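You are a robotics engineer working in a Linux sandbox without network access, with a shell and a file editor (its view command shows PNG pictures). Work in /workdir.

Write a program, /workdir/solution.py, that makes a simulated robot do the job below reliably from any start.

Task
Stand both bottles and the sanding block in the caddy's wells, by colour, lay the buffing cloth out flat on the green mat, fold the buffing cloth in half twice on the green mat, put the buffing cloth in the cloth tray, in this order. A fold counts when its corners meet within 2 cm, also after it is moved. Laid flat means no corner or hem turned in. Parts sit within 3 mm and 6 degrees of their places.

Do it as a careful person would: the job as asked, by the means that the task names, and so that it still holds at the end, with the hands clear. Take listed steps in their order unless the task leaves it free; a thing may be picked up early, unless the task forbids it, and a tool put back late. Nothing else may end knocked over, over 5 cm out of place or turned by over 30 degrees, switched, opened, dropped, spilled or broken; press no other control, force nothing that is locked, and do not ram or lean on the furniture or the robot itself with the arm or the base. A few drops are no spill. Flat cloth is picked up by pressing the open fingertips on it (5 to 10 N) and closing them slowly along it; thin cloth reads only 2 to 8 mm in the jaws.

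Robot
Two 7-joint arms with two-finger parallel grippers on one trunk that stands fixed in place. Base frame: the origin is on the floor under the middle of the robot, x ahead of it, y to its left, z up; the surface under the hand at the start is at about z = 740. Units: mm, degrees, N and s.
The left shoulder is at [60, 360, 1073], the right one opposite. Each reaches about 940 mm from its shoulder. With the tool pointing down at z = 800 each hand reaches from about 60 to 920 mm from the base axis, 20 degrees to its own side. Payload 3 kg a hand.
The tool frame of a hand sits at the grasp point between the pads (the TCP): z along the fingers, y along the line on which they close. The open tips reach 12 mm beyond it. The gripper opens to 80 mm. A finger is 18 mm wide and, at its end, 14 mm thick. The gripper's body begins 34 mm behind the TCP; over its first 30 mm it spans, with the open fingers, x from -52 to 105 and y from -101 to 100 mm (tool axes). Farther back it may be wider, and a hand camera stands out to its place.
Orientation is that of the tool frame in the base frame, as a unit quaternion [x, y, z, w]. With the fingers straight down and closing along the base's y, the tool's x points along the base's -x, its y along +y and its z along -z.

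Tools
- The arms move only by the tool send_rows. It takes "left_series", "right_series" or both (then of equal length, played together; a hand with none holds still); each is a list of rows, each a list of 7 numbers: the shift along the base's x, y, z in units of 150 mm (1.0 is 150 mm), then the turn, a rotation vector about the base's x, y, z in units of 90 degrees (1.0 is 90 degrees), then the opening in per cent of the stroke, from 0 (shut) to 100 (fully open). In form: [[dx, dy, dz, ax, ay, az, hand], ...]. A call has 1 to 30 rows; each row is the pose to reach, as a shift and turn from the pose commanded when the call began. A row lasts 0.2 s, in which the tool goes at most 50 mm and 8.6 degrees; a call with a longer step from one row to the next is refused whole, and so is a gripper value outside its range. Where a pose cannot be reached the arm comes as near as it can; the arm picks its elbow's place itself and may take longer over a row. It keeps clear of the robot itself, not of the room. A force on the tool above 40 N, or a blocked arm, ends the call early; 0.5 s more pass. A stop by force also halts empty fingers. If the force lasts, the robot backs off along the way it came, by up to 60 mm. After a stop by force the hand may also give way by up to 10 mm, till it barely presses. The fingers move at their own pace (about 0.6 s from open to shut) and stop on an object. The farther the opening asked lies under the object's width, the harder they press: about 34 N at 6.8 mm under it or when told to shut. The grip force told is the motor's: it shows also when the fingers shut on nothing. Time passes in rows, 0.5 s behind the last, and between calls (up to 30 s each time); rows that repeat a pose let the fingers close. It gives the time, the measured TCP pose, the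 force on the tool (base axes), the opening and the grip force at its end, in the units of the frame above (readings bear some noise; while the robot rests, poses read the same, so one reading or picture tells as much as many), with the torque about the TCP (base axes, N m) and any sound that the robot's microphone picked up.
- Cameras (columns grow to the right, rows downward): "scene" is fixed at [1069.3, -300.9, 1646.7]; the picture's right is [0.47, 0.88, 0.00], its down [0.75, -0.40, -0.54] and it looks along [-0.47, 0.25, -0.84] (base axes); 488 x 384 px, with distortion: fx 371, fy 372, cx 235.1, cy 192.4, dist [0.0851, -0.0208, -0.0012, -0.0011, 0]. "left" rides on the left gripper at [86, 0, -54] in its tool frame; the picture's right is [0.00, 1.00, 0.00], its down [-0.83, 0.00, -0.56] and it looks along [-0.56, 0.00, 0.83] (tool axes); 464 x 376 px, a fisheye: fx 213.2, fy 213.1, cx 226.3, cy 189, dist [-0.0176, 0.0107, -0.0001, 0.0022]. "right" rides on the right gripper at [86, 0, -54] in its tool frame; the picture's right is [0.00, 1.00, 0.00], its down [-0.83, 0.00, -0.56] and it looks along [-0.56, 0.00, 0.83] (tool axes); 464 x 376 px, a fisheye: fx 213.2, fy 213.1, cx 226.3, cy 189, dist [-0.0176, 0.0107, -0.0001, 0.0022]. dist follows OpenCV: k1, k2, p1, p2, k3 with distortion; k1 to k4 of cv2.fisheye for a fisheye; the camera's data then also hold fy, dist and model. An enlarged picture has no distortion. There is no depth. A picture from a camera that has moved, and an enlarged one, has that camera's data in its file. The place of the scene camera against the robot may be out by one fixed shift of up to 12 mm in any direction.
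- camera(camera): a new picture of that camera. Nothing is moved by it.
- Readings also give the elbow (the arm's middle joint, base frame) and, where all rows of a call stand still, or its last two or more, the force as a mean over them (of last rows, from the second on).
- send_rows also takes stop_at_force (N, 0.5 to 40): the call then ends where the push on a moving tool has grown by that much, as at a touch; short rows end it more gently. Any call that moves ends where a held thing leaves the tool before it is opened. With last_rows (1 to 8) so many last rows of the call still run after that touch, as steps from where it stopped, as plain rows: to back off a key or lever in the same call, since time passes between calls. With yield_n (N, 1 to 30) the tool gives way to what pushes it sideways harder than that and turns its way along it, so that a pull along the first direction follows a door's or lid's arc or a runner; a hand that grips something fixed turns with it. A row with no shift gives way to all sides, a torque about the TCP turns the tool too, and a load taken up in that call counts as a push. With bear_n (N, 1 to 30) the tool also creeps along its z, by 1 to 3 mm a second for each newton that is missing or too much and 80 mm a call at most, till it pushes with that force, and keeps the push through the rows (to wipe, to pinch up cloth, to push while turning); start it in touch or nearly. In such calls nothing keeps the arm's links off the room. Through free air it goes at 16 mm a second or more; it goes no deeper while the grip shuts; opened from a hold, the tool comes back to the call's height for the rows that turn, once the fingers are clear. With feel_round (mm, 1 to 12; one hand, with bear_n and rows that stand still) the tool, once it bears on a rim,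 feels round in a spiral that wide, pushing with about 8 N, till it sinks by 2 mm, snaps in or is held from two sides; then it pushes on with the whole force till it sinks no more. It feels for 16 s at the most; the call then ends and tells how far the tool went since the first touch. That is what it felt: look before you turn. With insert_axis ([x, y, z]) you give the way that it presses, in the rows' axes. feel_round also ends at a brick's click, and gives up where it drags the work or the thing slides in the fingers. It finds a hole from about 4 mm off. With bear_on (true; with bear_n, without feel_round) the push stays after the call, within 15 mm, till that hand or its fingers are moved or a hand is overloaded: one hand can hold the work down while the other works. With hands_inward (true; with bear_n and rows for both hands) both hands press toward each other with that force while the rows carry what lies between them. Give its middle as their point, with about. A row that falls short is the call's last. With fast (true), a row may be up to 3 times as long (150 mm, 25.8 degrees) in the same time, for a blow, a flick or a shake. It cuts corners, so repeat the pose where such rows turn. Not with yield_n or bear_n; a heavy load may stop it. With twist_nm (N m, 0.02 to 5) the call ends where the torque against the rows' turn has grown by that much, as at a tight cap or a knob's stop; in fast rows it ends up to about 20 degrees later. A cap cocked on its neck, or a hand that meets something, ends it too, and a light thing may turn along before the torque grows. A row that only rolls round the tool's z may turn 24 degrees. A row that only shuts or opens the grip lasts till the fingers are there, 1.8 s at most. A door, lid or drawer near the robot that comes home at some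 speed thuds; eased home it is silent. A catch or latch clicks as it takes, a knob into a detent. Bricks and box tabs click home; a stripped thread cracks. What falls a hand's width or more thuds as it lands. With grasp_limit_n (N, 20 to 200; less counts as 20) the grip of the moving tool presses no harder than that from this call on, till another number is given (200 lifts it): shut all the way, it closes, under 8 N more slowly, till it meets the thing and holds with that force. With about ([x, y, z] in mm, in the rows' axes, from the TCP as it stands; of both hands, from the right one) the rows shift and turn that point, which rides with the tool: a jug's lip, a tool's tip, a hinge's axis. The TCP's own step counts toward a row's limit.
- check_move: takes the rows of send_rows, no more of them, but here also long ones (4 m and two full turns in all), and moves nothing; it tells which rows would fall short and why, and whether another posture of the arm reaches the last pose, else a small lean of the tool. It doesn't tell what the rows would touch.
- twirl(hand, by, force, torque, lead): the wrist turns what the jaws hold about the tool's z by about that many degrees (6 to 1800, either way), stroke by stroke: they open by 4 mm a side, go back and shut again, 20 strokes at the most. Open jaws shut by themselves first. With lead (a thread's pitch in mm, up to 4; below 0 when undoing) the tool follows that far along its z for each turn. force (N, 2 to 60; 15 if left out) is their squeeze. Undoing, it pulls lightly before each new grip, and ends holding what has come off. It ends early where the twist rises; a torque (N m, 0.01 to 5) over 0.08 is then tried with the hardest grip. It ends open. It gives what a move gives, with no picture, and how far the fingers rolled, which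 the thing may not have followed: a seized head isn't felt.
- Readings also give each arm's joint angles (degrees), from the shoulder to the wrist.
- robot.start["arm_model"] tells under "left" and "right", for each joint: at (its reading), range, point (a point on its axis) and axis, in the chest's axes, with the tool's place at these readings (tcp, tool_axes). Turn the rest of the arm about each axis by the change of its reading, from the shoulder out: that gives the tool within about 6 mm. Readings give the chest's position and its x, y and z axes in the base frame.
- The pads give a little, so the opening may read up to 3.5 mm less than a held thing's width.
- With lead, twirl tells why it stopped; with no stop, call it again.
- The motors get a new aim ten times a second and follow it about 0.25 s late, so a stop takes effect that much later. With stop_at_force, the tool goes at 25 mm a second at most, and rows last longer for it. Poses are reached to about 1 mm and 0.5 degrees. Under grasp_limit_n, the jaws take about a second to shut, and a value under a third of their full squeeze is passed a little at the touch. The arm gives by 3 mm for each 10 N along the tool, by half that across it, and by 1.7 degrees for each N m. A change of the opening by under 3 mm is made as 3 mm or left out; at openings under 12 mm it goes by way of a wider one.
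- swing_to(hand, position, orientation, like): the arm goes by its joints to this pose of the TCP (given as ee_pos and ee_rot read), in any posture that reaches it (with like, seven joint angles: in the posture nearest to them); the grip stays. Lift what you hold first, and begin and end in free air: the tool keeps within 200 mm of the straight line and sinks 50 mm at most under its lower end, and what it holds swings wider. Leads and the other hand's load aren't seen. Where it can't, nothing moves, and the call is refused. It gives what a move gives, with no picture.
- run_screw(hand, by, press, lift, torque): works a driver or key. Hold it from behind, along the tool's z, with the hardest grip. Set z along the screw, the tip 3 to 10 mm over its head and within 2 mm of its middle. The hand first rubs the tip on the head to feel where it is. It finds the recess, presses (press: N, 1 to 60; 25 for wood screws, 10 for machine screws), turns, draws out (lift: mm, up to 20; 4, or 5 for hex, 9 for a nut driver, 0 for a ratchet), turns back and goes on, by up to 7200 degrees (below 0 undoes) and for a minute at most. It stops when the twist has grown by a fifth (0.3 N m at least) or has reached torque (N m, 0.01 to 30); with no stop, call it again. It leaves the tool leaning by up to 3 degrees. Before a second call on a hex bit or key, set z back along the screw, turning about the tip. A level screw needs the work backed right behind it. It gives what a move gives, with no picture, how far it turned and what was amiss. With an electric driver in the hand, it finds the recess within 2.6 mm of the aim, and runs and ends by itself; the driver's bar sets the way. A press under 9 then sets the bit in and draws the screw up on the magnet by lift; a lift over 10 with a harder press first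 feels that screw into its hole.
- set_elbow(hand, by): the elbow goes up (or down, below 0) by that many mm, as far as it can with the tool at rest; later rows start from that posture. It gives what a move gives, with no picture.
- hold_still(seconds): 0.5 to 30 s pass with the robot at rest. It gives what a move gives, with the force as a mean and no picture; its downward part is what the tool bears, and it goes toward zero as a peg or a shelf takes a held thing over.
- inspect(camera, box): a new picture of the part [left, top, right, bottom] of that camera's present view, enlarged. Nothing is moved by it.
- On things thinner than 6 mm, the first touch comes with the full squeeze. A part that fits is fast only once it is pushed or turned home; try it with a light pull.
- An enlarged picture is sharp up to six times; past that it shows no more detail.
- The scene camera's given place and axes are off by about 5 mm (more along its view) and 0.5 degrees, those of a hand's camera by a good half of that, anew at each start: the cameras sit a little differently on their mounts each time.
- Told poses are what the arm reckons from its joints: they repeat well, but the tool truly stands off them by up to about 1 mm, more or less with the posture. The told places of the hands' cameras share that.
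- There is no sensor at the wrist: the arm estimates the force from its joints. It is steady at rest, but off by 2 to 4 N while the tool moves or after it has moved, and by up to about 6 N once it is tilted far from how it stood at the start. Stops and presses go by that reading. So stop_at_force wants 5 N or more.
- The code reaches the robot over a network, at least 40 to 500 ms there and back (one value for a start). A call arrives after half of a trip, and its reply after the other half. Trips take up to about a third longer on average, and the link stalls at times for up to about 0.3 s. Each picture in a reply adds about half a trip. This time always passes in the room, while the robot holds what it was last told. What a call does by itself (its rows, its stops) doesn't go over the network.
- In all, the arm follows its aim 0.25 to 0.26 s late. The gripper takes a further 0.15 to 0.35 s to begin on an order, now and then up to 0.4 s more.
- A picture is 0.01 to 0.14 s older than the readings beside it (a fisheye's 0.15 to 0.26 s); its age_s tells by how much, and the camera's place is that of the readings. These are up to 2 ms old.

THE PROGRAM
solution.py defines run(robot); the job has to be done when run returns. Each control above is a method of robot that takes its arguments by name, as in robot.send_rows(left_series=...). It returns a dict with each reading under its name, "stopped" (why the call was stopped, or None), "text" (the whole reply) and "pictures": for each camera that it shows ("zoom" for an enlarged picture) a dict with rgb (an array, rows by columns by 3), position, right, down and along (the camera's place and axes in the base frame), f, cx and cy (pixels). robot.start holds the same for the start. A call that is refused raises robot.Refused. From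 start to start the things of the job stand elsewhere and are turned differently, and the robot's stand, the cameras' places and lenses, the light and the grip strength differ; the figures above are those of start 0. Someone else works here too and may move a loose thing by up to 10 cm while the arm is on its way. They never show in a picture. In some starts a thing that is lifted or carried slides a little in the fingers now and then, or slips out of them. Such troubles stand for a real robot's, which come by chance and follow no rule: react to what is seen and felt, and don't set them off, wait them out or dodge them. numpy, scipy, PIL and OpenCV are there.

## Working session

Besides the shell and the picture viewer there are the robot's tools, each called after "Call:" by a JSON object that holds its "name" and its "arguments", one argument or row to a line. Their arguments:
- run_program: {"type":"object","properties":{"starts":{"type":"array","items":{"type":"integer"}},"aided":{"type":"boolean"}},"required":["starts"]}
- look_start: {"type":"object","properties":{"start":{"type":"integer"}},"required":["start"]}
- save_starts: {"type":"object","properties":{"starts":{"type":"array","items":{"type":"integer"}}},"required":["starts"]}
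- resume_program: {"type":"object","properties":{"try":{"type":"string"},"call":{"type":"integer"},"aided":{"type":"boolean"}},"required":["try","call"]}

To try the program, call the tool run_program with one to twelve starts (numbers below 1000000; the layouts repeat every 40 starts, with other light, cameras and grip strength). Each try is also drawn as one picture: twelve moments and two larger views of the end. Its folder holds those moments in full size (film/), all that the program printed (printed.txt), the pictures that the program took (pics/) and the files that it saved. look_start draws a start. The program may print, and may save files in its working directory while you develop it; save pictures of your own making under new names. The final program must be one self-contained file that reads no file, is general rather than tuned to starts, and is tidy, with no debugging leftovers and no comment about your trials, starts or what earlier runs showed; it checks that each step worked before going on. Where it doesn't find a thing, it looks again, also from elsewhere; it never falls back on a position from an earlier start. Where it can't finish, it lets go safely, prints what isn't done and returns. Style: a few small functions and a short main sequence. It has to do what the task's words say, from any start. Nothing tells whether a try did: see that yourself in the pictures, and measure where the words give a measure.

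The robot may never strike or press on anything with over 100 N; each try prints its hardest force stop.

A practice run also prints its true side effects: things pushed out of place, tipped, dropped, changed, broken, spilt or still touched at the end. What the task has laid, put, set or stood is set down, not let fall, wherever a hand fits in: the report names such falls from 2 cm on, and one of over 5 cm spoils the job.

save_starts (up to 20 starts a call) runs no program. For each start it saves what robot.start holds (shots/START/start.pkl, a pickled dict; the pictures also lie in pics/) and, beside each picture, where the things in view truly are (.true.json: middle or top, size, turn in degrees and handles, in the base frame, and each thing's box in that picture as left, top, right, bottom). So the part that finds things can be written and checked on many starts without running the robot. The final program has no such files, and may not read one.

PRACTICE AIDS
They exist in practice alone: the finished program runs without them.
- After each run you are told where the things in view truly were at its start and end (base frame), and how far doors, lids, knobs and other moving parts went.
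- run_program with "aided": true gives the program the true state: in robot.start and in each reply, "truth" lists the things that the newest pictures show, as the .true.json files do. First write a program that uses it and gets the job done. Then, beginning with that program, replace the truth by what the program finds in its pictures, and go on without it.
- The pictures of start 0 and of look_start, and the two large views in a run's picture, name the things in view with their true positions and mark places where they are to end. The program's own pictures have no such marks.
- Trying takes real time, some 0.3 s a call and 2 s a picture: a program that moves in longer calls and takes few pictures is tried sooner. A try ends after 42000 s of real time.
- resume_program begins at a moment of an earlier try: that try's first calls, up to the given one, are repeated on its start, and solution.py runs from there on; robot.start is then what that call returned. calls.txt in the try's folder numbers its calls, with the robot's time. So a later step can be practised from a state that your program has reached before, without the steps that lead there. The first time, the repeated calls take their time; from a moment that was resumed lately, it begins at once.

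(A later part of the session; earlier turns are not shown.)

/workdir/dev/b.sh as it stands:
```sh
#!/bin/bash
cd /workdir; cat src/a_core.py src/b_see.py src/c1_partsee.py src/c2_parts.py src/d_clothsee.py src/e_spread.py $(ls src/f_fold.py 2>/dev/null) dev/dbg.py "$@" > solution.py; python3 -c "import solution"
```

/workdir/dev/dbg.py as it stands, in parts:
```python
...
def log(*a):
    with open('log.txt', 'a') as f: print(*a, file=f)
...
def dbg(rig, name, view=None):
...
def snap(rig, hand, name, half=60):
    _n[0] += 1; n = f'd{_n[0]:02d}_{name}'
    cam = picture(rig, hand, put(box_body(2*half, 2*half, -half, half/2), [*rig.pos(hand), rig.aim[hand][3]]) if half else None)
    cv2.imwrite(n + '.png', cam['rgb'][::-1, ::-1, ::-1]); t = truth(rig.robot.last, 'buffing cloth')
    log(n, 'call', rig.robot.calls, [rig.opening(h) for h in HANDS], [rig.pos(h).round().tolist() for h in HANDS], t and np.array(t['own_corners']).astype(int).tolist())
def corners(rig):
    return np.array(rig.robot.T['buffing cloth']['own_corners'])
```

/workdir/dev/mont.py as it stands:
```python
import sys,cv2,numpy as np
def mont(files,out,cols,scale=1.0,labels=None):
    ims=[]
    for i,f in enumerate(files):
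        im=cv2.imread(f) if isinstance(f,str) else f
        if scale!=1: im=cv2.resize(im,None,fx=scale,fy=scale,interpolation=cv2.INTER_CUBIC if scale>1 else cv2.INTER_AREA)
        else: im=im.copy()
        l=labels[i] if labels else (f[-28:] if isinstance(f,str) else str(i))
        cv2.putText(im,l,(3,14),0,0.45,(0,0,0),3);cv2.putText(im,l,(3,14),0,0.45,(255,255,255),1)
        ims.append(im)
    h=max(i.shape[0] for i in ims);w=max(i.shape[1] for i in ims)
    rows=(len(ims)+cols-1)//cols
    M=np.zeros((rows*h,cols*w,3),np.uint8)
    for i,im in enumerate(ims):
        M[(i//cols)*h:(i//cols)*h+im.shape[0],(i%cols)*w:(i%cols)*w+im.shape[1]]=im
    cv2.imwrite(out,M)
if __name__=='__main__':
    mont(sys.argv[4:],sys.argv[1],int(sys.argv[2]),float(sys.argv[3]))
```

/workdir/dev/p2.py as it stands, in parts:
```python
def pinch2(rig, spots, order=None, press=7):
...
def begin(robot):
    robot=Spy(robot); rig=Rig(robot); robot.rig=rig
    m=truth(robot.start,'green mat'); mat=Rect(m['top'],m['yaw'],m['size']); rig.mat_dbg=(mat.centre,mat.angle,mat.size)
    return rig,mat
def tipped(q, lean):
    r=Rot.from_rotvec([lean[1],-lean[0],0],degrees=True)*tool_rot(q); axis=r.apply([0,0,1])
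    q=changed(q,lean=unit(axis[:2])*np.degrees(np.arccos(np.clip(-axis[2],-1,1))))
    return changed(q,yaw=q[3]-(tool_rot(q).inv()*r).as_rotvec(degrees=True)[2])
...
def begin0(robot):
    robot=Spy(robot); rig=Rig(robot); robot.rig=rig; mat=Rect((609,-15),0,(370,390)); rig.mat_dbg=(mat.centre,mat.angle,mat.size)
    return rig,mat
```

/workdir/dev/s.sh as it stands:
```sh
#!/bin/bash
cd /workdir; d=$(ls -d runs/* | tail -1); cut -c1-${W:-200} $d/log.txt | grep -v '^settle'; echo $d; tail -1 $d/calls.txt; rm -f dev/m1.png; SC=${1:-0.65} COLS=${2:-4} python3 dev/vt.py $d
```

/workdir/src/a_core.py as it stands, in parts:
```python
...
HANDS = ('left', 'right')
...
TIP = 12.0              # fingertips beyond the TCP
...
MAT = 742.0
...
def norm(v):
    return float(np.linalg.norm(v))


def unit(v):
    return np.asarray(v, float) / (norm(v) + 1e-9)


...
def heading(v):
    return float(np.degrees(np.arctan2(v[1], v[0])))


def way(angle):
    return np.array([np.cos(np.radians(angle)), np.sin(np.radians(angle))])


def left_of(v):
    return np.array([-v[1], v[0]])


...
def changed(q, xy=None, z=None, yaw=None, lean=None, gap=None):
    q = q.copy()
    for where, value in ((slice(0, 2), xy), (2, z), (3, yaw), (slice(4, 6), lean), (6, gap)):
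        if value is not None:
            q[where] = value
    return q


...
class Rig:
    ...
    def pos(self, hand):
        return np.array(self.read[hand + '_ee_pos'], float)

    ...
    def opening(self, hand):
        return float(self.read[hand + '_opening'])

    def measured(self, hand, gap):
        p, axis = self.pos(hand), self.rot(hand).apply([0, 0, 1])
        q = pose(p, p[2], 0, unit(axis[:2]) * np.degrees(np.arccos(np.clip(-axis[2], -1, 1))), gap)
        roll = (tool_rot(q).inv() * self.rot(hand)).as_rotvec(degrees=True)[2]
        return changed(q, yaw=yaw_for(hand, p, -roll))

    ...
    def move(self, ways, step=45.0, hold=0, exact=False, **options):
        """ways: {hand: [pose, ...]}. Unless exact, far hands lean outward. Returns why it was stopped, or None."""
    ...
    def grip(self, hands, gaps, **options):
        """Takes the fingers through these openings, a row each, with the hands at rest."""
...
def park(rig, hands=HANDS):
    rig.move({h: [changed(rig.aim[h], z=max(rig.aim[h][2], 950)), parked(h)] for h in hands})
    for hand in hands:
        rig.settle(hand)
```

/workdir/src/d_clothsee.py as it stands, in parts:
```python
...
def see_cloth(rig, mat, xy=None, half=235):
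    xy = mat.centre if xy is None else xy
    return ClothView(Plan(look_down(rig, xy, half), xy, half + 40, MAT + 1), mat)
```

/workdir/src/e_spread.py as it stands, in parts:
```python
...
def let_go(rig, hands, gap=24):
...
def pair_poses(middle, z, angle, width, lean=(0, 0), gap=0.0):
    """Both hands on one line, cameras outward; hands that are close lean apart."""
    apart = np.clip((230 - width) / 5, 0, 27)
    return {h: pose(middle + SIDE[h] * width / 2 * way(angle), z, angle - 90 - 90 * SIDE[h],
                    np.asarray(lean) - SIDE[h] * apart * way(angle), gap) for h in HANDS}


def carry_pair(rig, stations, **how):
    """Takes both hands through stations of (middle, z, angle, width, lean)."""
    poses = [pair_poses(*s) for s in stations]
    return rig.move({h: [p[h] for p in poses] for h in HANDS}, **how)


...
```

View /workdir/start0/pics/000_scene.png

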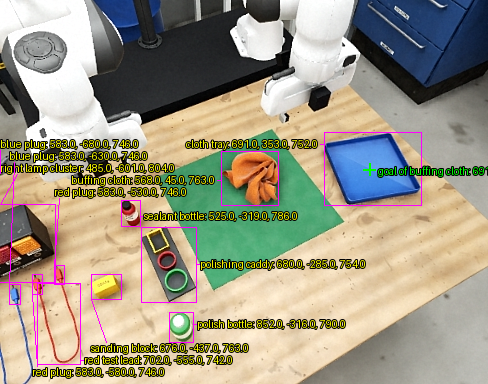

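```bash
cd /workdir; cat dev/vt.py; cat > dev/j1.py <<'E'

def run(robot):
    rig,mat=begin(robot); park(rig)
    FL,FR,NR,NL=corners(rig)[:,:2]; log(corners(rig).tolist())
    a,b=(FL+NL)/2,(FR+NR)/2; angle=heading(a-b); mid=(a+b)/2; w=norm(a-b)-20
    pinch2(rig,pair_poses(mid,MAT,angle,w,gap=36))
    snap(rig,'left','pinched',30)
    a2=mat.angle+90+45; lead=left_of(way(a2)); c=mat.centre
    start,end=c-110*lead,c+62*lead
    carry_pair(rig,[(mid,MAT+180,angle,w)],step=30)
    carry_pair(rig,[(mid+(start-mid)*t,MAT+180,angle+(a2-angle)*t,w) for t in np.linspace(0,1,7)[1:]],step=30,hold=3)
    dbg(rig,'hang')
    carry_pair(rig,[(start,MAT+155,a2,w),(end,MAT+24,a2,w,-20*lead)],step=25)
    snap(rig,'left','end',40)
    let_go(rig,HANDS)
    v=see_cloth(rig,mat); dbg(rig,'top',v)
    print('real',round(time.time()-_T0))
E
dev/b.sh dev/p2.py dev/p3.py dev/j1.py
```

```text
import sys,pickle,glob;sys.path.insert(0,'dev')
from mont import mont
for _f in 'a_core b_see d_clothsee'.split(): exec(open(f'src/{_f}.py').read())
def draw(v,t=None):
    im=v.plan.rgb[:,:,::-1].copy(); P=lambda p:tuple(((np.array(p[:2])-v.plan.origin)/v.plan.grain).round().astype(int).tolist())
    for p,l in zip(v.outline[::2],v.light[::2]): cv2.circle(im,P(p),0,(255,255,255) if l>0.93 else (255,0,0) if l>0.85 else (0,0,0),2)
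    if t:
        for k in t['own_corners']: cv2.circle(im,P(k),5,(255,0,255),2)
    for c in v.corners:
        if 60<c.angle<120:
            for w,n in zip(c.ways,c.lengths): cv2.line(im,P(c.tip),P(c.tip+w*n),(0,0,255),1)
            s=f"{c.angle:.0f} {c.lengths[0]},{c.lengths[1]} {c.light[0]*100:.0f},{c.light[1]*100:.0f}"
            o=P(c.tip-c.inward*14); o=(min(max(o[0]-60,0),im.shape[1]-150),o[1]+4)
            cv2.putText(im,s,o,0,0.45,(0,0,0),3);cv2.putText(im,s,o,0,0.45,(0,255,255),1)
    return im
if __name__=='__main__':
    import os
    ims=[];L=[]; sc=float(os.environ.get('SC',0.6)); cols=int(os.environ.get('COLS',6))
    fs=[]
    for f in sys.argv[1:]:
        fs+=sorted(glob.glob(f+'/d[0-9]*'+os.environ.get('PAT','*'))) if os.path.isdir(f) else [f]
    for f in fs:
        if f.endswith('png'):
            im=cv2.imread(f); ims.append(cv2.resize(im,None,fx=480/max(im.shape),fy=480/max(im.shape))); L.append(f[14:-4]); continue
        cam,t,c,m=pickle.load(open(f,'rb'))[:4]
        v=ClothView(Plan(cam,c,int(os.environ.get('HALF',240)),743,int(os.environ.get('HALF',240))/240),Rect(*m)); ims.append(draw(v,t)); L.append(f[14:-4]+f' {v.area/900:.0f}%')
    mont(ims,'dev/m1.png',cols,sc,L)
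```

Call:
{"name": "resume_program", "arguments": {
  "try": "018_start0",
  "call": 67,
  "aided": true
}}

```text
start 0: the program ran to its end; ended at 255 s after 24 calls; force stops 1, the hardest at 53 N; side effects: none; picture: runs/056_start0/film.png
truly, at the start (base frame, mm): polish bottle middle [852.0, -316.0, 790.0], turned -155.0 degrees; sealant bottle middle [525.0, -319.0, 786.0], turned 58.0 degrees; sanding block middle [676.0, -437.0, 763.0], turned -91.0 degrees; buffing cloth middle [568.0, 45.0, 763.0], its own corners [[608.0, -19.0, 743.0], [663.0, 52.0, 767.0], [519.0, 28.0, 743.0], [504.0, -41.0, 753.0]], 22% lying open; green mat top [609.0, -15.0, 742.0], turned 90.0 degrees; cloth tray top [691.0, 353.0, 744.0], turned 73.0 degrees; polishing caddy middle [680.0, -285.0, 754.0], turned -180.0 degrees; red plug middle [583.0, -530.0, 746.0], turned 90.0 degrees; right lamp cluster middle [485.0, -601.0, 804.0], turned 90.0 degrees; red plug middle [583.0, -580.0, 746.0], turned 90.0 degrees; red test lead middle [702.0, -555.0, 742.0]; cloth tray middle [691.0, 353.0, 752.0], turned 73.0 degrees; blue plug middle [583.0, -630.0, 746.0], turned 90.0 degrees; blue plug middle [583.0, -680.0, 746.0], turned 90.0 degrees
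truly, at the end (base frame, mm): polish bottle middle [852.0, -316.0, 790.0], turned -155.0 degrees; sealant bottle middle [525.0, -319.0, 786.0], turned 58.0 degrees; sanding block middle [676.0, -437.0, 763.0], turned -91.0 degrees; buffing cloth middle [669.0, -43.0, 756.0], its own corners [[707.0, 29.0, 745.0], [766.0, -86.0, 745.0], [773.0, -82.0, 743.0], [554.0, -54.0, 753.0]], 32% lying open; green mat top [609.0, -15.0, 742.0], turned 90.0 degrees; cloth tray top [691.0, 353.0, 744.0], turned 73.0 degrees
real 71
```

```bash
cd /workdir; dev/s.sh
```

```text
[[727.0, 117.0, 751.0], [709.0, -161.0, 752.0], [425.0, -161.0, 750.0], [440.0, 130.0, 755.0]]
  STOP call 9 stopped in row 3 (right hand): the force on the tool passed its limit at 53 N (the readings are from after the stop); the commanded pose is now the measured one
pinch [('left', 0.0, array([583., 113., 756.])), ('right', 2.5, array([ 568., -151.,  756.]))]
d01_pinched call 12 [0.0, 2.5] [[583.0, 113.0, 756.0], [568.0, -151.0, 756.0]] [[725, 119, 748], [694, -172, 751], [439, -166, 748], [439, 129, 753]]
d02_hang t 236.2 call 15 [0.0, 2.5] [[707, 30, 745], [825, -4, 792], [824, -16, 787], [555, -52, 757]] 0.29
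d03_end call 17 [0.0, 2.5] [[472.0, 35.0, 766.0], [659.0, -151.0, 766.0]] [[707, 29, 745], [766, -86, 745], [773, -82, 743], [554, -54, 753]]
d04_top t 254.9 call 24 [80.0, 80.0] [[707, 29, 745], [766, -86, 745], [773, -82, 743], [554, -54, 753]] 0.32
runs/056_start0
91 255.0 s inspect
```

View /workdir/dev/m1.png

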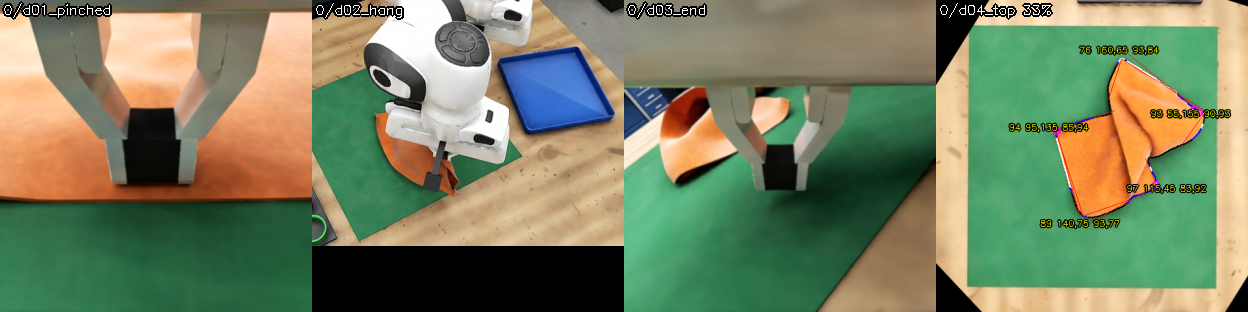

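```bash
cd /workdir; sed -n 68,82p runs/056_start0/calls.txt; grep -h "STOP" runs/0[1-5]*/log.txt | grep force | sed 's/(the readings.*//' | cut -c1-140 | tail -30; cat > dev/j2.py <<'E'

def run(robot):
    rig,mat=begin(robot); park(rig)
    FL,FR,NR,NL=corners(rig)[:,:2]
    a,b=(FL+NL)/2,(FR+NR)/2; angle=heading(a-b); mid=(a+b)/2; w=norm(a-b)-20
    spots=pair_poses(mid,MAT,angle,w,gap=36)
    rig.move({h: [changed(q, z=950), changed(q, z=MAT + 90)] for h, q in spots.items()})
    rig.move({h: [changed(q, z=MAT + TIP + 7)] for h, q in spots.items()}, step=25)
    def rep(s): log(s,rig.read['t'],[(rig.opening(h),rig.pos(h).tolist(),rig.read[h+'_ft_force'],rig.read[h+'_gripper_force']) for h in HANDS])
    rep('above')
    for h in HANDS: rig.grip([h],[36]*3,bear_n=7); rep('bear')
    for g in (31,26,20,14,7,0): rig.grip(HANDS,[g]); rep(g)
    snap(rig,'left','pinched',30); snap(rig,'right','pinched',30)
E
dev/b.sh dev/p2.py dev/p3.py dev/j2.py
```

```text
68 210.9 s camera
69 211.2 s camera
70 211.4 s camera
71 214.7 s send_rows
72 216.4 s swing_to
73 220.8 s send_rows
74 222.0 s send_rows
75 223.3 s send_rows
76 225.0 s send_rows
77 229.5 s send_rows
78 230.3 s send_rows
79 230.5 s inspect
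80 232.5 s send_rows
81 236.2 s send_rows
82 236.4 s inspect
  STOP call 21 stopped in row 7 (left hand): the force on the tool changed by as much as was asked; the commanded pose now li
  STOP call 30 stopped in row 3 (left hand): the force on the tool changed by as much as was asked; the commanded pose now li
  STOP call 41 stopped in row 7 (left hand): the force on the tool changed by as much as was asked; the commanded pose now li
  STOP call 54 stopped in row 7 (left hand): the force on the tool changed by as much as was asked; the commanded pose now li
  STOP call 49 stopped in row 5 (right hand): the force on the tool changed by as much as was asked; the commanded pose now l
  STOP call 38 stopped in row 7 (right hand): the force on the tool changed by as much as was asked; the commanded pose now l
  STOP call 51 stopped in row 5 (right hand): the force on the tool changed by as much as was asked; the commanded pose now l
  STOP call 24 stopped in row 5 (right hand): the force on the tool changed by as much as was asked; the commanded pose now l
  STOP call 40 stopped in row 5 (right hand): the force on the tool changed by as much as was asked; the commanded pose now l
  STOP call 69 stopped in row 7 (right hand): the force on the tool changed by as much as was asked; the commanded pose now l
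  STOP call 84 stopped in row 3 (right hand): the force on the tool changed by as much as was asked; the commanded pose now l
  STOP call 37 stopped in row 7 (right hand): the force on the tool changed by as much as was asked; the commanded pose now l
  STOP call 24 stopped in row 3 (right hand): the force on the tool changed by as much as was asked; the commanded pose now l
  STOP call 38 stopped in row 7 (right hand): the force on the tool changed by as much as was asked; the commanded pose now l
  STOP call 76 stopped in row 2 (right hand): the force on the tool changed by as much as was asked; the commanded pose now l
  STOP call 92 stopped in row 2 (right hand): the force on the tool changed by as much as was asked; the commanded pose now l
  STOP call 22 stopped in row 5 (right hand): the force on the tool changed by as much as was asked; the commanded pose now l
  STOP call 40 stopped in row 5 (right hand): the force on the tool changed by as much as was asked; the commanded pose now l
  STOP call 22 stopped in row 7 (right hand): the force on the tool changed by as much as was asked; the commanded pose now l
  STOP call 37 stopped in row 7 (right hand): the force on the tool changed by as much as was asked; the commanded pose now l
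  STOP call 51 stopped in row 7 (right hand): the force on the tool changed by as much as was asked; the commanded pose now l
  STOP call 36 stopped in row 3 (right hand): the force on the tool changed by as much as was asked; the commanded pose now l
  STOP call 57 stopped in row 1 (right hand): the force on the tool changed by as much as was asked; the commanded pose now l
  STOP call 10 stopped in row 3 (right hand): the force on the tool passed its limit at 57 N 
  STOP call 26 stopped in row 5 (right hand): the force on the tool passed its limit at 53 N 
  STOP call 13 stopped in row 5 (right hand): the force on the tool passed its limit at 40 N 
  STOP call 24 stopped in row 2 (right hand): the force on the tool passed its limit at 40 N 
  STOP call 9 stopped in row 2 (left hand): the force on the tool passed its limit at 40 N 
  STOP call 22 stopped in row 9 (right hand): the force on the tool passed its limit at 62 N 
  STOP call 9 stopped in row 3 (right hand): the force on the tool passed its limit at 53 N 
```

Call:
{"name": "resume_program", "arguments": {
  "try": "018_start0",
  "call": 67,
  "aided": true
}}

```text
start 0: the program ran to its end; ended at 235 s after 17 calls; force stops 1, the hardest at 48 N; side effects: buffing cloth is still touched; picture: runs/057_start0/film.png
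truly, at the start (base frame, mm): polish bottle middle [852.0, -316.0, 790.0], turned -155.0 degrees; sealant bottle middle [525.0, -319.0, 786.0], turned 58.0 degrees; sanding block middle [676.0, -437.0, 763.0], turned -91.0 degrees; buffing cloth middle [568.0, 45.0, 763.0], its own corners [[608.0, -19.0, 743.0], [663.0, 52.0, 767.0], [519.0, 28.0, 743.0], [504.0, -41.0, 753.0]], 22% lying open; green mat top [609.0, -15.0, 742.0], turned 90.0 degrees; cloth tray top [691.0, 353.0, 744.0], turned 73.0 degrees; polishing caddy middle [680.0, -285.0, 754.0], turned -180.0 degrees; red plug middle [583.0, -530.0, 746.0], turned 90.0 degrees; right lamp cluster middle [485.0, -601.0, 804.0], turned 90.0 degrees; red plug middle [583.0, -580.0, 746.0], turned 90.0 degrees; red test lead middle [702.0, -555.0, 742.0]; cloth tray middle [691.0, 353.0, 752.0], turned 73.0 degrees; blue plug middle [583.0, -630.0, 746.0], turned 90.0 degrees; blue plug middle [583.0, -680.0, 746.0], turned 90.0 degrees
truly, at the end (base frame, mm): polish bottle middle [852.0, -316.0, 790.0], turned -155.0 degrees; sealant bottle middle [525.0, -319.0, 786.0], turned 58.0 degrees; sanding block middle [676.0, -437.0, 763.0], turned -91.0 degrees; buffing cloth middle [574.0, -21.0, 744.0], its own corners [[724.0, 119.0, 749.0], [695.0, -172.0, 751.0], [439.0, -166.0, 747.0], [439.0, 129.0, 753.0]], 95% lying open; green mat top [609.0, -15.0, 742.0], turned 90.0 degrees; cloth tray top [691.0, 353.0, 744.0], turned 73.0 degrees; polishing caddy middle [680.0, -285.0, 754.0], turned -180.0 degrees; cloth tray middle [691.0, 353.0, 752.0], turned 73.0 degrees; red plug middle [583.0, -530.0, 746.0], turned 90.0 degrees; red test lead middle [702.0, -555.0, 742.0]; red plug middle [583.0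, -580.0, 746.0], turned 90.0 degrees
```

```bash
cd /workdir; dev/s.sh
```

```text
above 222.0 [(35.5, [583.3, 112.1, 760.8], [-0.3, 0.4, -0.1], 0.0), (35.7, [568.0, -150.6, 761.4], [0.7, 0.0, -1.3], 0.0)]
bear 223.3 [(35.7, [582.8, 112.8, 756.1], [-2.4, 1.6, 7.5], 0.4), (35.7, [567.4, -150.8, 761.6], [0.6, 0.0, -1.6], 0.1)]
  STOP call 9 stopped in row 3 (right hand): the force on the tool passed its limit at 48 N (the readings are from after the stop); the commanded pose is now the measured one
bear 225.0 [(35.5, [582.8, 112.8, 756.2], [-0.8, 0.3, 2.0], 0.5), (35.7, [567.4, -150.5, 756.1], [-2.0, -0.3, 3.9], 0.0)]
31 226.8 [(30.0, [582.8, 112.8, 756.2], [-0.3, 0.3, 2.4], 0.9), (29.6, [567.6, -150.5, 756.2], [-0.4, 0.1, 2.0], 0.1)]
26 228.0 [(24.3, [582.8, 112.7, 756.2], [-0.2, 0.3, 2.4], 1.5), (25.1, [567.8, -150.4, 756.2], [-0.6, 0.1, 2.2], 0.8)]
20 229.8 [(18.6, [582.9, 112.7, 756.2], [0.0, 0.3, 2.4], 1.5), (19.0, [568.0, -150.6, 756.2], [-0.8, 0.0, 2.3], 0.0)]
14 231.5 [(12.7, [583.0, 112.7, 756.2], [-0.1, 0.3, 2.4], 0.0), (12.9, [568.2, -150.5, 756.2], [-0.7, 0.0, 2.1], 0.0)]
7 233.3 [(6.1, [583.0, 112.7, 756.2], [-0.4, 0.3, 2.7], 1.4), (6.1, [568.1, -150.8, 756.2], [0.2, 1.4, 1.7], 0.1)]
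0 234.5 [(0.0, [583.0, 112.7, 756.1], [-0.2, 0.5, 2.5], 19.5), (2.5, [568.4, -150.8, 756.2], [-0.4, 0.8, 2.0], 34.3)]
d01_pinched call 16 [0.0, 2.5] [[583.0, 113.0, 756.0], [568.0, -151.0, 756.0]] [[724, 119, 749], [695, -172, 751], [439, -166, 747], [439, 129, 753]]
d02_pinched call 17 [0.0, 2.5] [[583.0, 113.0, 756.0], [568.0, -151.0, 756.0]] [[724, 119, 749], [695, -172, 751], [439, -166, 747], [439, 129, 753]]
runs/057_start0
84 234.9 s inspect
```

View /workdir/dev/m1.png

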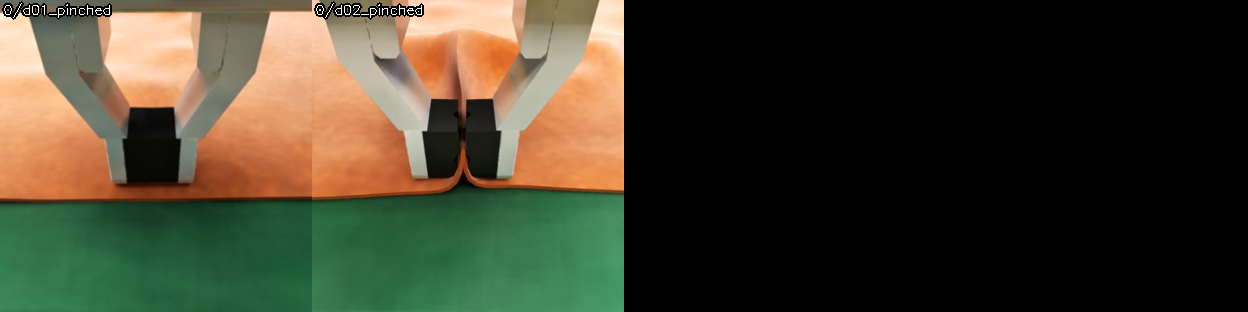

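```bash
cd /workdir; cat > dev/p4.py <<'E'

def pinch3(rig, spots, press=7, above=7):
    rig.move({h: [changed(q, z=950), changed(q, z=MAT + 90)] for h, q in spots.items()})
    rig.move({h: [changed(q, z=MAT + TIP + above)] for h, q in spots.items()}, step=25)
    rig.move({h: [changed(q, z=MAT + TIP + above-6)] for h, q in spots.items()}, step=1.2)
    for _ in range(2):
        if not any([rig.grip([h], [q[6]] * 2, bear_n=press) for h,q in spots.items()]): break
    log('pressed',[(rig.pos(h)[2],rig.read[h+'_ft_force']) for h in spots])
    rig.read=rig.robot.send_rows(**{h+'_series':[[0,0,0,0,0,0,float(x/.8)] for x in [*np.linspace(q[6],0,7)[1:],0]] for h,q in spots.items()})
    if rig.read['stopped']: rig.grip(spots, [0])
    for h in spots:
        rig.aim[h] = rig.measured(h, 0)
    log('pinch', [(h, rig.opening(h), rig.pos(h).round().tolist()) for h in spots])
E
sed -i 's/pinch2/pinch3/' dev/j1.py; dev/b.sh dev/p2.py dev/p3.py dev/p4.py dev/j1.py
```

```text
(no output)
```

Call:
{"name": "resume_program", "arguments": {
  "try": "018_start0",
  "call": 67,
  "aided": true
}}

```text
start 0: the program ran to its end; ended at 255 s after 24 calls; force stops 0; side effects: none; picture: runs/058_start0/film.png
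truly, at the start (base frame, mm): polish bottle middle [852.0, -316.0, 790.0], turned -155.0 degrees; sealant bottle middle [525.0, -319.0, 786.0], turned 58.0 degrees; sanding block middle [676.0, -437.0, 763.0], turned -91.0 degrees; buffing cloth middle [568.0, 45.0, 763.0], its own corners [[608.0, -19.0, 743.0], [663.0, 52.0, 767.0], [519.0, 28.0, 743.0], [504.0, -41.0, 753.0]], 22% lying open; green mat top [609.0, -15.0, 742.0], turned 90.0 degrees; cloth tray top [691.0, 353.0, 744.0], turned 73.0 degrees; polishing caddy middle [680.0, -285.0, 754.0], turned -180.0 degrees; red plug middle [583.0, -530.0, 746.0], turned 90.0 degrees; right lamp cluster middle [485.0, -601.0, 804.0], turned 90.0 degrees; red plug middle [583.0, -580.0, 746.0], turned 90.0 degrees; red test lead middle [702.0, -555.0, 742.0]; cloth tray middle [691.0, 353.0, 752.0], turned 73.0 degrees; blue plug middle [583.0, -630.0, 746.0], turned 90.0 degrees; blue plug middle [583.0, -680.0, 746.0], turned 90.0 degrees
truly, at the end (base frame, mm): polish bottle middle [852.0, -316.0, 790.0], turned -155.0 degrees; sealant bottle middle [525.0, -319.0, 786.0], turned 58.0 degrees; sanding block middle [676.0, -437.0, 763.0], turned -91.0 degrees; buffing cloth middle [669.0, -43.0, 756.0], its own corners [[708.0, 33.0, 743.0], [770.0, -98.0, 745.0], [778.0, -94.0, 743.0], [554.0, -50.0, 754.0]], 33% lying open; green mat top [609.0, -15.0, 742.0], turned 90.0 degrees; cloth tray top [691.0, 353.0, 744.0], turned 73.0 degrees
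real 60
```

```bash
cd /workdir; dev/s.sh
```

```text
[[727.0, 117.0, 751.0], [709.0, -161.0, 752.0], [425.0, -161.0, 750.0], [440.0, 130.0, 755.0]]
pressed [(np.float64(755.9), [-3.0, 2.2, 8.9]), (np.float64(756.0), [-1.2, -0.4, 9.5])]
pinch [('left', 0.0, [583.0, 113.0, 756.0]), ('right', 2.5, [567.0, -151.0, 756.0])]
d01_pinched call 12 [0.0, 2.5] [[583.0, 113.0, 756.0], [567.0, -151.0, 756.0]] [[724, 119, 748], [692, -172, 751], [438, -165, 747], [441, 130, 753]]
d02_hang t 235.7 call 15 [0.0, 2.5] [[708, 34, 745], [822, -5, 792], [823, -16, 788], [554, -51, 754]] 0.29
d03_end call 17 [0.0, 2.5] [[472.0, 35.0, 766.0], [659.0, -152.0, 765.0]] [[708, 33, 743], [770, -98, 745], [778, -94, 743], [554, -51, 754]]
d04_top t 254.6 call 24 [80.0, 80.0] [[708, 33, 743], [770, -98, 745], [778, -94, 743], [554, -50, 754]] 0.33
runs/058_start0
91 254.8 s inspect
```

View /workdir/dev/m1.png

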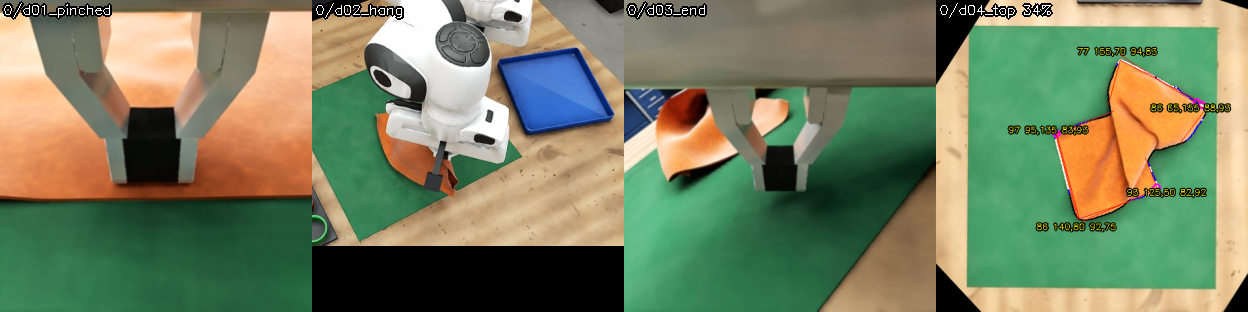

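```bash
cd /workdir; sed -i 's/gap=36/gap=56/; s/(start,MAT+155/(start,MAT+145/' dev/j1.py; dev/b.sh dev/p2.py dev/p3.py dev/p4.py dev/j1.py
```

```text
(no output)
```

Call:
{"name": "resume_program", "arguments": {
  "try": "018_start0",
  "call": 67,
  "aided": true
}}

```text
start 0: the program ran to its end; ended at 257 s after 25 calls; force stops 0; side effects: none; picture: runs/059_start0/film.png
truly, at the start (base frame, mm): polish bottle middle [852.0, -316.0, 790.0], turned -155.0 degrees; sealant bottle middle [525.0, -319.0, 786.0], turned 58.0 degrees; sanding block middle [676.0, -437.0, 763.0], turned -91.0 degrees; buffing cloth middle [568.0, 45.0, 763.0], its own corners [[608.0, -19.0, 743.0], [663.0, 52.0, 767.0], [519.0, 28.0, 743.0], [504.0, -41.0, 753.0]], 22% lying open; green mat top [609.0, -15.0, 742.0], turned 90.0 degrees; cloth tray top [691.0, 353.0, 744.0], turned 73.0 degrees; polishing caddy middle [680.0, -285.0, 754.0], turned -180.0 degrees; red plug middle [583.0, -530.0, 746.0], turned 90.0 degrees; right lamp cluster middle [485.0, -601.0, 804.0], turned 90.0 degrees; red plug middle [583.0, -580.0, 746.0], turned 90.0 degrees; red test lead middle [702.0, -555.0, 742.0]; cloth tray middle [691.0, 353.0, 752.0], turned 73.0 degrees; blue plug middle [583.0, -630.0, 746.0], turned 90.0 degrees; blue plug middle [583.0, -680.0, 746.0], turned 90.0 degrees
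truly, at the end (base frame, mm): polish bottle middle [852.0, -316.0, 790.0], turned -155.0 degrees; sealant bottle middle [525.0, -319.0, 786.0], turned 58.0 degrees; sanding block middle [676.0, -437.0, 763.0], turned -91.0 degrees; buffing cloth middle [614.0, -9.0, 744.0], its own corners [[555.0, 142.0, 747.0], [760.0, -68.0, 745.0], [766.0, -70.0, 743.0], [556.0, 140.0, 745.0]], 51% lying open; green mat top [609.0, -15.0, 742.0], turned 90.0 degrees; cloth tray top [691.0, 353.0, 744.0], turned 73.0 degrees
real 77
```

```bash
cd /workdir; dev/s.sh 0.8
```

```text
[[727.0, 117.0, 751.0], [709.0, -161.0, 752.0], [425.0, -161.0, 750.0], [440.0, 130.0, 755.0]]
pressed [(np.float64(755.9), [-0.5, 1.8, 4.8]), (np.float64(756.0), [-0.4, 0.1, 5.0])]
  STOP call 11 stopped in row 4 (left hand): the held thing left the tool; the commanded pose is now the measured one
pinch [('left', 2.9, [583.0, 113.0, 756.0]), ('right', 2.7, [568.0, -151.0, 756.0])]
d01_pinched call 13 [2.9, 2.7] [[583.0, 113.0, 756.0], [568.0, -151.0, 756.0]] [[709, 126, 744], [695, -169, 749], [438, -163, 746], [456, 132, 754]]
d02_hang t 239.8 call 16 [2.9, 2.7] [[584, 168, 778], [787, -38, 782], [779, -54, 782], [573, 152, 783]] 0.11
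d03_end call 18 [2.9, 2.7] [[471.0, 36.0, 766.0], [658.0, -152.0, 767.0]] [[555, 142, 746], [760, -68, 745], [766, -70, 743], [556, 140, 745]]
d04_top t 257.0 call 25 [79.8, 79.6] [[555, 142, 747], [760, -68, 745], [766, -70, 743], [556, 140, 745]] 0.51
runs/059_start0
92 257.2 s inspect
```

View /workdir/dev/m1.png

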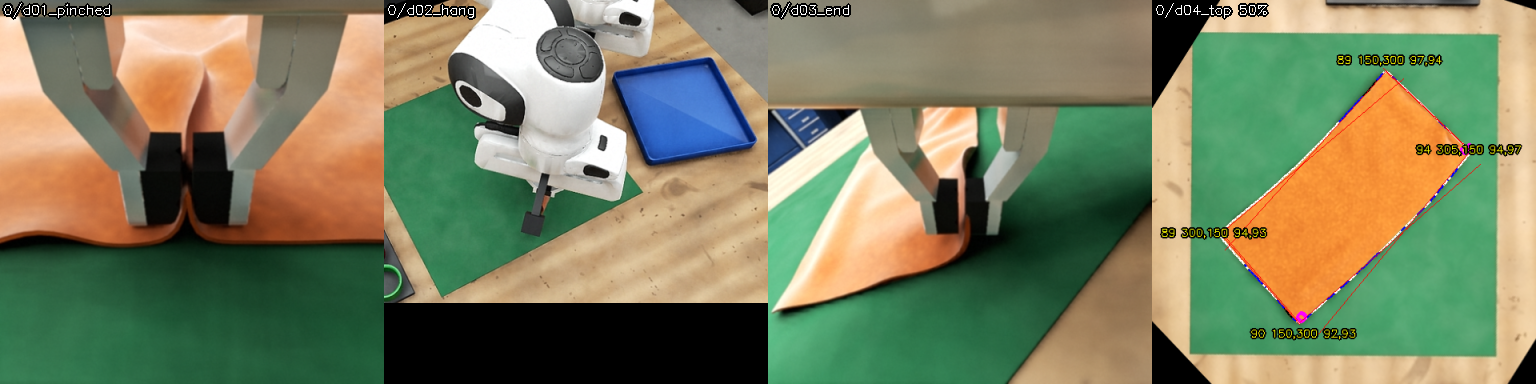

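```bash
cd /workdir; cat >> dev/p4.py <<'E'
def strip59():
    SL,SR=np.array([556,141.]),np.array([763,-69.]); f=unit(SR-SL); n=left_of(f)
    return SL,SR,f,n
E
cat > dev/j3.py <<'E'

def run(robot):
    rig,mat=begin0(robot); park(rig)
    SL,SR,f,n=strip59(); S=(SL+SR)/2+2*n; K=S-150*n
    angle=heading(n); mid=(S+K)/2; w=116
    pinch3(rig,pair_poses(mid,MAT,angle,w,gap=80),above=11)
    snap(rig,'left','pinched',45); snap(rig,'right','pinched',45)
    carry_pair(rig,[(mid,MAT+35,angle,w)],step=10); snap(rig,'left','up',55)
    q=rig.aim['left']; rig.grip(['left'],[25,50]); snap(rig,'left','open',55)
    rig.move({'left':[changed(q,z=MAT+20,gap=50)]},step=5); snap(rig,'left','down',55)
    rig.grip(['left'],[35,20,8,0,0]); snap(rig,'left','again',45)
    carry_pair(rig,[(mid,MAT+80,angle,w)],step=10); snap(rig,'left','up',70)
    print('real',round(time.time()-_T0))
E
dev/b.sh dev/p2.py dev/p3.py dev/p4.py dev/j3.py
```

```text
(no output)
```

Call:
{"name": "resume_program", "arguments": {
  "try": "059_start0",
  "call": 92,
  "aided": true
}}

```text
start 0: the program ran to its end; ended at 290 s after 23 calls; force stops 1, the hardest at 53 N; side effects: buffing cloth is still touched; picture: runs/060_start0/film.png
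truly, at the start (base frame, mm): polish bottle middle [852.0, -316.0, 790.0], turned -155.0 degrees; sealant bottle middle [525.0, -319.0, 786.0], turned 58.0 degrees; sanding block middle [676.0, -437.0, 763.0], turned -91.0 degrees; buffing cloth middle [568.0, 45.0, 763.0], its own corners [[608.0, -19.0, 743.0], [663.0, 52.0, 767.0], [519.0, 28.0, 743.0], [504.0, -41.0, 753.0]], 22% lying open; green mat top [609.0, -15.0, 742.0], turned 90.0 degrees; cloth tray top [691.0, 353.0, 744.0], turned 73.0 degrees; polishing caddy middle [680.0, -285.0, 754.0], turned -180.0 degrees; red plug middle [583.0, -530.0, 746.0], turned 90.0 degrees; right lamp cluster middle [485.0, -601.0, 804.0], turned 90.0 degrees; red plug middle [583.0, -580.0, 746.0], turned 90.0 degrees; red test lead middle [702.0, -555.0, 742.0]; cloth tray middle [691.0, 353.0, 752.0], turned 73.0 degrees; blue plug middle [583.0, -630.0, 746.0], turned 90.0 degrees; blue plug middle [583.0, -680.0, 746.0], turned 90.0 degrees
truly, at the end (base frame, mm): polish bottle middle [852.0, -316.0, 790.0], turned -155.0 degrees; sealant bottle middle [525.0, -319.0, 786.0], turned 58.0 degrees; sanding block middle [676.0, -437.0, 763.0], turned -91.0 degrees; buffing cloth middle [607.0, -16.0, 773.0], its own corners [[617.0, 96.0, 743.0], [712.0, -17.0, 743.0], [730.0, -79.0, 743.0], [550.0, 108.0, 747.0]], 38% lying open; green mat top [609.0, -15.0, 742.0], turned 90.0 degrees; cloth tray top [691.0, 353.0, 744.0], turned 73.0 degrees; polishing caddy middle [680.0, -285.0, 754.0], turned -180.0 degrees; cloth tray middle [691.0, 353.0, 752.0], turned 73.0 degrees
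real 134
```

```bash
cd /workdir; dev/s.sh 0.7
```

```text
pressed [(np.float64(759.3), [1.8, 0.5, 5.5]), (np.float64(758.6), [1.7, 0.3, 0.4])]
  STOP call 10 stopped in row 1 (right hand): the force on the tool passed its limit at 53 N (the readings are from after the stop); the commanded pose is now the measured one
pinch [('left', 2.7, [649.0, 25.0, 759.0]), ('right', 7.2, [568.0, -54.0, 759.0])]
d01_pinched call 12 [2.7, 7.2] [[649.0, 25.0, 759.0], [568.0, -54.0, 759.0]] [[583, 121, 743], [742, -41, 745], [756, -77, 743], [549, 131, 746]]
d02_pinched call 13 [2.7, 7.2] [[649.0, 25.0, 759.0], [568.0, -54.0, 759.0]] [[583, 121, 743], [742, -41, 745], [756, -77, 743], [549, 131, 746]]
d03_up call 15 [2.7, 3.2] [[648.0, 25.0, 777.0], [566.0, -56.0, 776.0]] [[582, 117, 743], [735, -45, 745], [748, -80, 743], [548, 126, 747]]
d04_open call 17 [49.6, 3.2] [[649.0, 25.0, 777.0], [566.0, -57.0, 776.0]] [[583, 117, 743], [733, -45, 745], [747, -80, 743], [548, 126, 747]]
d05_down call 19 [49.6, 3.2] [[649.0, 26.0, 762.0], [566.0, -57.0, 776.0]] [[583, 117, 743], [733, -45, 745], [747, -80, 743], [548, 126, 747]]
d06_again call 21 [2.7, 3.2] [[649.0, 26.0, 762.0], [566.0, -57.0, 776.0]] [[599, 113, 743], [731, -38, 745], [747, -80, 743], [548, 126, 747]]
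d07_up call 23 [2.7, 3.2] [[649.0, 26.0, 822.0], [566.0, -56.0, 822.0]] [[617, 96, 743], [712, -17, 743], [730, -79, 743], [550, 108, 747]]
runs/060_start0
115 290.2 s inspect
```

View /workdir/dev/m1.png

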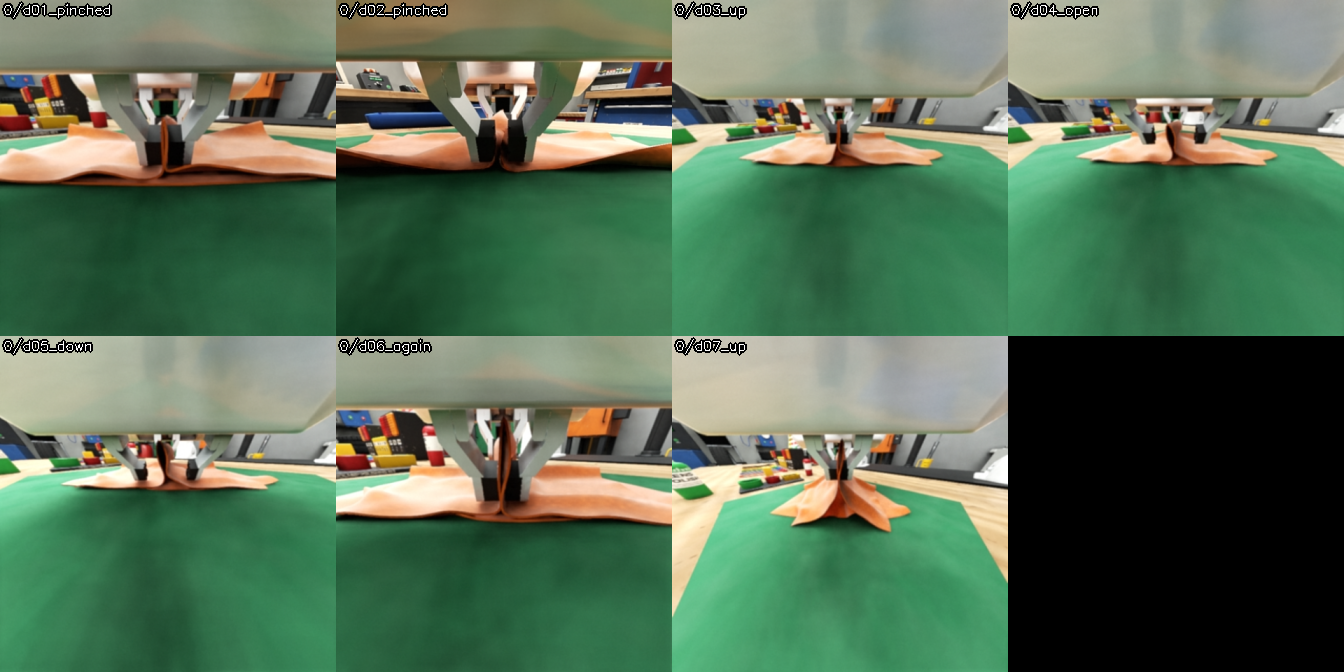

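```bash
cd /workdir; cat > dev/j4.py <<'E'

def run(robot):
    rig,mat=begin0(robot); park(rig)
    SL,SR,f,n=strip59(); S=SL+2*n-2*f; K=S-150*n
    angle=heading(n); mid=(S+K)/2+BITE2*f; w=112
    pinch3(rig,{h:tipped(q,ROLL*f) for h,q in pair_poses(mid,MAT,angle,w,gap=GAP).items()},above=12,press=6)
    snap(rig,'left','pinched',30); snap(rig,'right','pinched',30)
    carry_pair(rig,[(mid+20*f,MAT+60,angle,w)],step=20); snap(rig,'left','up',35); snap(rig,'right','up',35)
    a2=90; lead=np.array([1.,0]); c=mat.centre; start=c-130*lead; top=mid+120*f
    carry_pair(rig,[(mid+90*f,MAT+170,angle,w),(top,MAT+320,angle,w)],step=35)
    carry_pair(rig,[(top+(start-top)*t,MAT+320,angle+(a2-angle)*t,w) for t in np.linspace(0,1,7)[1:]],step=30,hold=4)
    dbg(rig,'hang')
    carry_pair(rig,[(start,MAT+295,a2,w),(c+110*lead,MAT+125,a2,w)],step=25); snap(rig,'left','half',0)
    C=corners(rig); B=C[np.argsort(C[:,2])[:2],:2].mean(0); goal=np.array([B[0]+20,c[1]])
    carry_pair(rig,[(c+55*lead,MAT+120,a2,w),(c,MAT+80,a2,w),(goal,MAT+24,a2,w)],step=20); snap(rig,'left','end',40)
    let_go(rig,HANDS,44)
    v=see_cloth(rig,mat); dbg(rig,'top',v)
    print('real',round(time.time()-_T0))
BITE2,GAP,ROLL=26,60,6
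E
dev/b.sh dev/p2.py dev/p3.py dev/p4.py dev/j4.py
```

```text
(no output)
```

Call:
{"name": "resume_program", "arguments": {
  "try": "059_start0",
  "call": 92,
  "aided": true
}}

```text
start 0: the program ran to its end; ended at 311 s after 28 calls; force stops 0; side effects: none; picture: runs/061_start0/film.png
truly, at the start (base frame, mm): polish bottle middle [852.0, -316.0, 790.0], turned -155.0 degrees; sealant bottle middle [525.0, -319.0, 786.0], turned 58.0 degrees; sanding block middle [676.0, -437.0, 763.0], turned -91.0 degrees; buffing cloth middle [568.0, 45.0, 763.0], its own corners [[608.0, -19.0, 743.0], [663.0, 52.0, 767.0], [519.0, 28.0, 743.0], [504.0, -41.0, 753.0]], 22% lying open; green mat top [609.0, -15.0, 742.0], turned 90.0 degrees; cloth tray top [691.0, 353.0, 744.0], turned 73.0 degrees; polishing caddy middle [680.0, -285.0, 754.0], turned -180.0 degrees; red plug middle [583.0, -530.0, 746.0], turned 90.0 degrees; right lamp cluster middle [485.0, -601.0, 804.0], turned 90.0 degrees; red plug middle [583.0, -580.0, 746.0], turned 90.0 degrees; red test lead middle [702.0, -555.0, 742.0]; cloth tray middle [691.0, 353.0, 752.0], turned 73.0 degrees; blue plug middle [583.0, -630.0, 746.0], turned 90.0 degrees; blue plug middle [583.0, -680.0, 746.0], turned 90.0 degrees
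truly, at the end (base frame, mm): polish bottle middle [852.0, -316.0, 790.0], turned -155.0 degrees; sealant bottle middle [525.0, -319.0, 786.0], turned 58.0 degrees; sanding block middle [676.0, -437.0, 763.0], turned -91.0 degrees; buffing cloth middle [564.0, -5.0, 747.0], its own corners [[500.0, 57.0, 758.0], [498.0, 70.0, 745.0], [487.0, 69.0, 751.0], [499.0, 56.0, 756.0]], 27% lying open; green mat top [609.0, -15.0, 742.0], turned 90.0 degrees; cloth tray top [691.0, 353.0, 744.0], turned 73.0 degrees
real 92
```

```bash
cd /workdir; dev/s.sh 0.75
```

```text
pressed [(np.float64(761.1), [0.5, 1.1, 5.2]), (np.float64(760.6), [-0.3, -2.8, 6.6])]
pinch [('left', 4.9, [560.0, 111.0, 760.0]), ('right', 3.0, [480.0, 36.0, 760.0])]
d01_pinched call 11 [4.9, 3.0] [[560.0, 111.0, 760.0], [480.0, 36.0, 760.0]] [[570, 122, 759], [760, -68, 745], [766, -70, 743], [570, 122, 757]]
d02_pinched call 12 [4.9, 3.0] [[560.0, 111.0, 760.0], [480.0, 36.0, 760.0]] [[570, 122, 759], [760, -68, 745], [766, -70, 743], [570, 122, 757]]
d03_up call 14 [2.5, 1.7] [[576.0, 99.0, 801.0], [496.0, 18.0, 799.0]] [[586, 108, 800], [760, -68, 745], [766, -70, 743], [585, 108, 798]]
d04_up call 15 [2.5, 1.7] [[576.0, 99.0, 801.0], [496.0, 18.0, 799.0]] [[586, 108, 800], [760, -68, 745], [766, -70, 743], [585, 108, 798]]
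d05_hang t 288.5 call 18 [2.5, 1.7] [[479, 56, 1062], [468, 63, 766], [455, 64, 763], [479, 54, 1060]] 0.05
d06_half call 20 [2.5, 1.7] [[718.0, 41.0, 867.0], [719.0, -71.0, 867.0]] [[719, 56, 866], [498, 68, 746], [488, 66, 762], [718, 54, 864]]
d07_end call 22 [2.5, 1.7] [[514.0, 41.0, 768.0], [514.0, -71.0, 768.0]] [[514, 56, 767], [498, 70, 746], [487, 68, 757], [514, 54, 765]]
d08_top t 310.8 call 28 [79.6, 80.0] [[500, 57, 758], [498, 70, 745], [487, 69, 751], [499, 56, 756]] 0.27
runs/061_start0
120 311.0 s inspect
```

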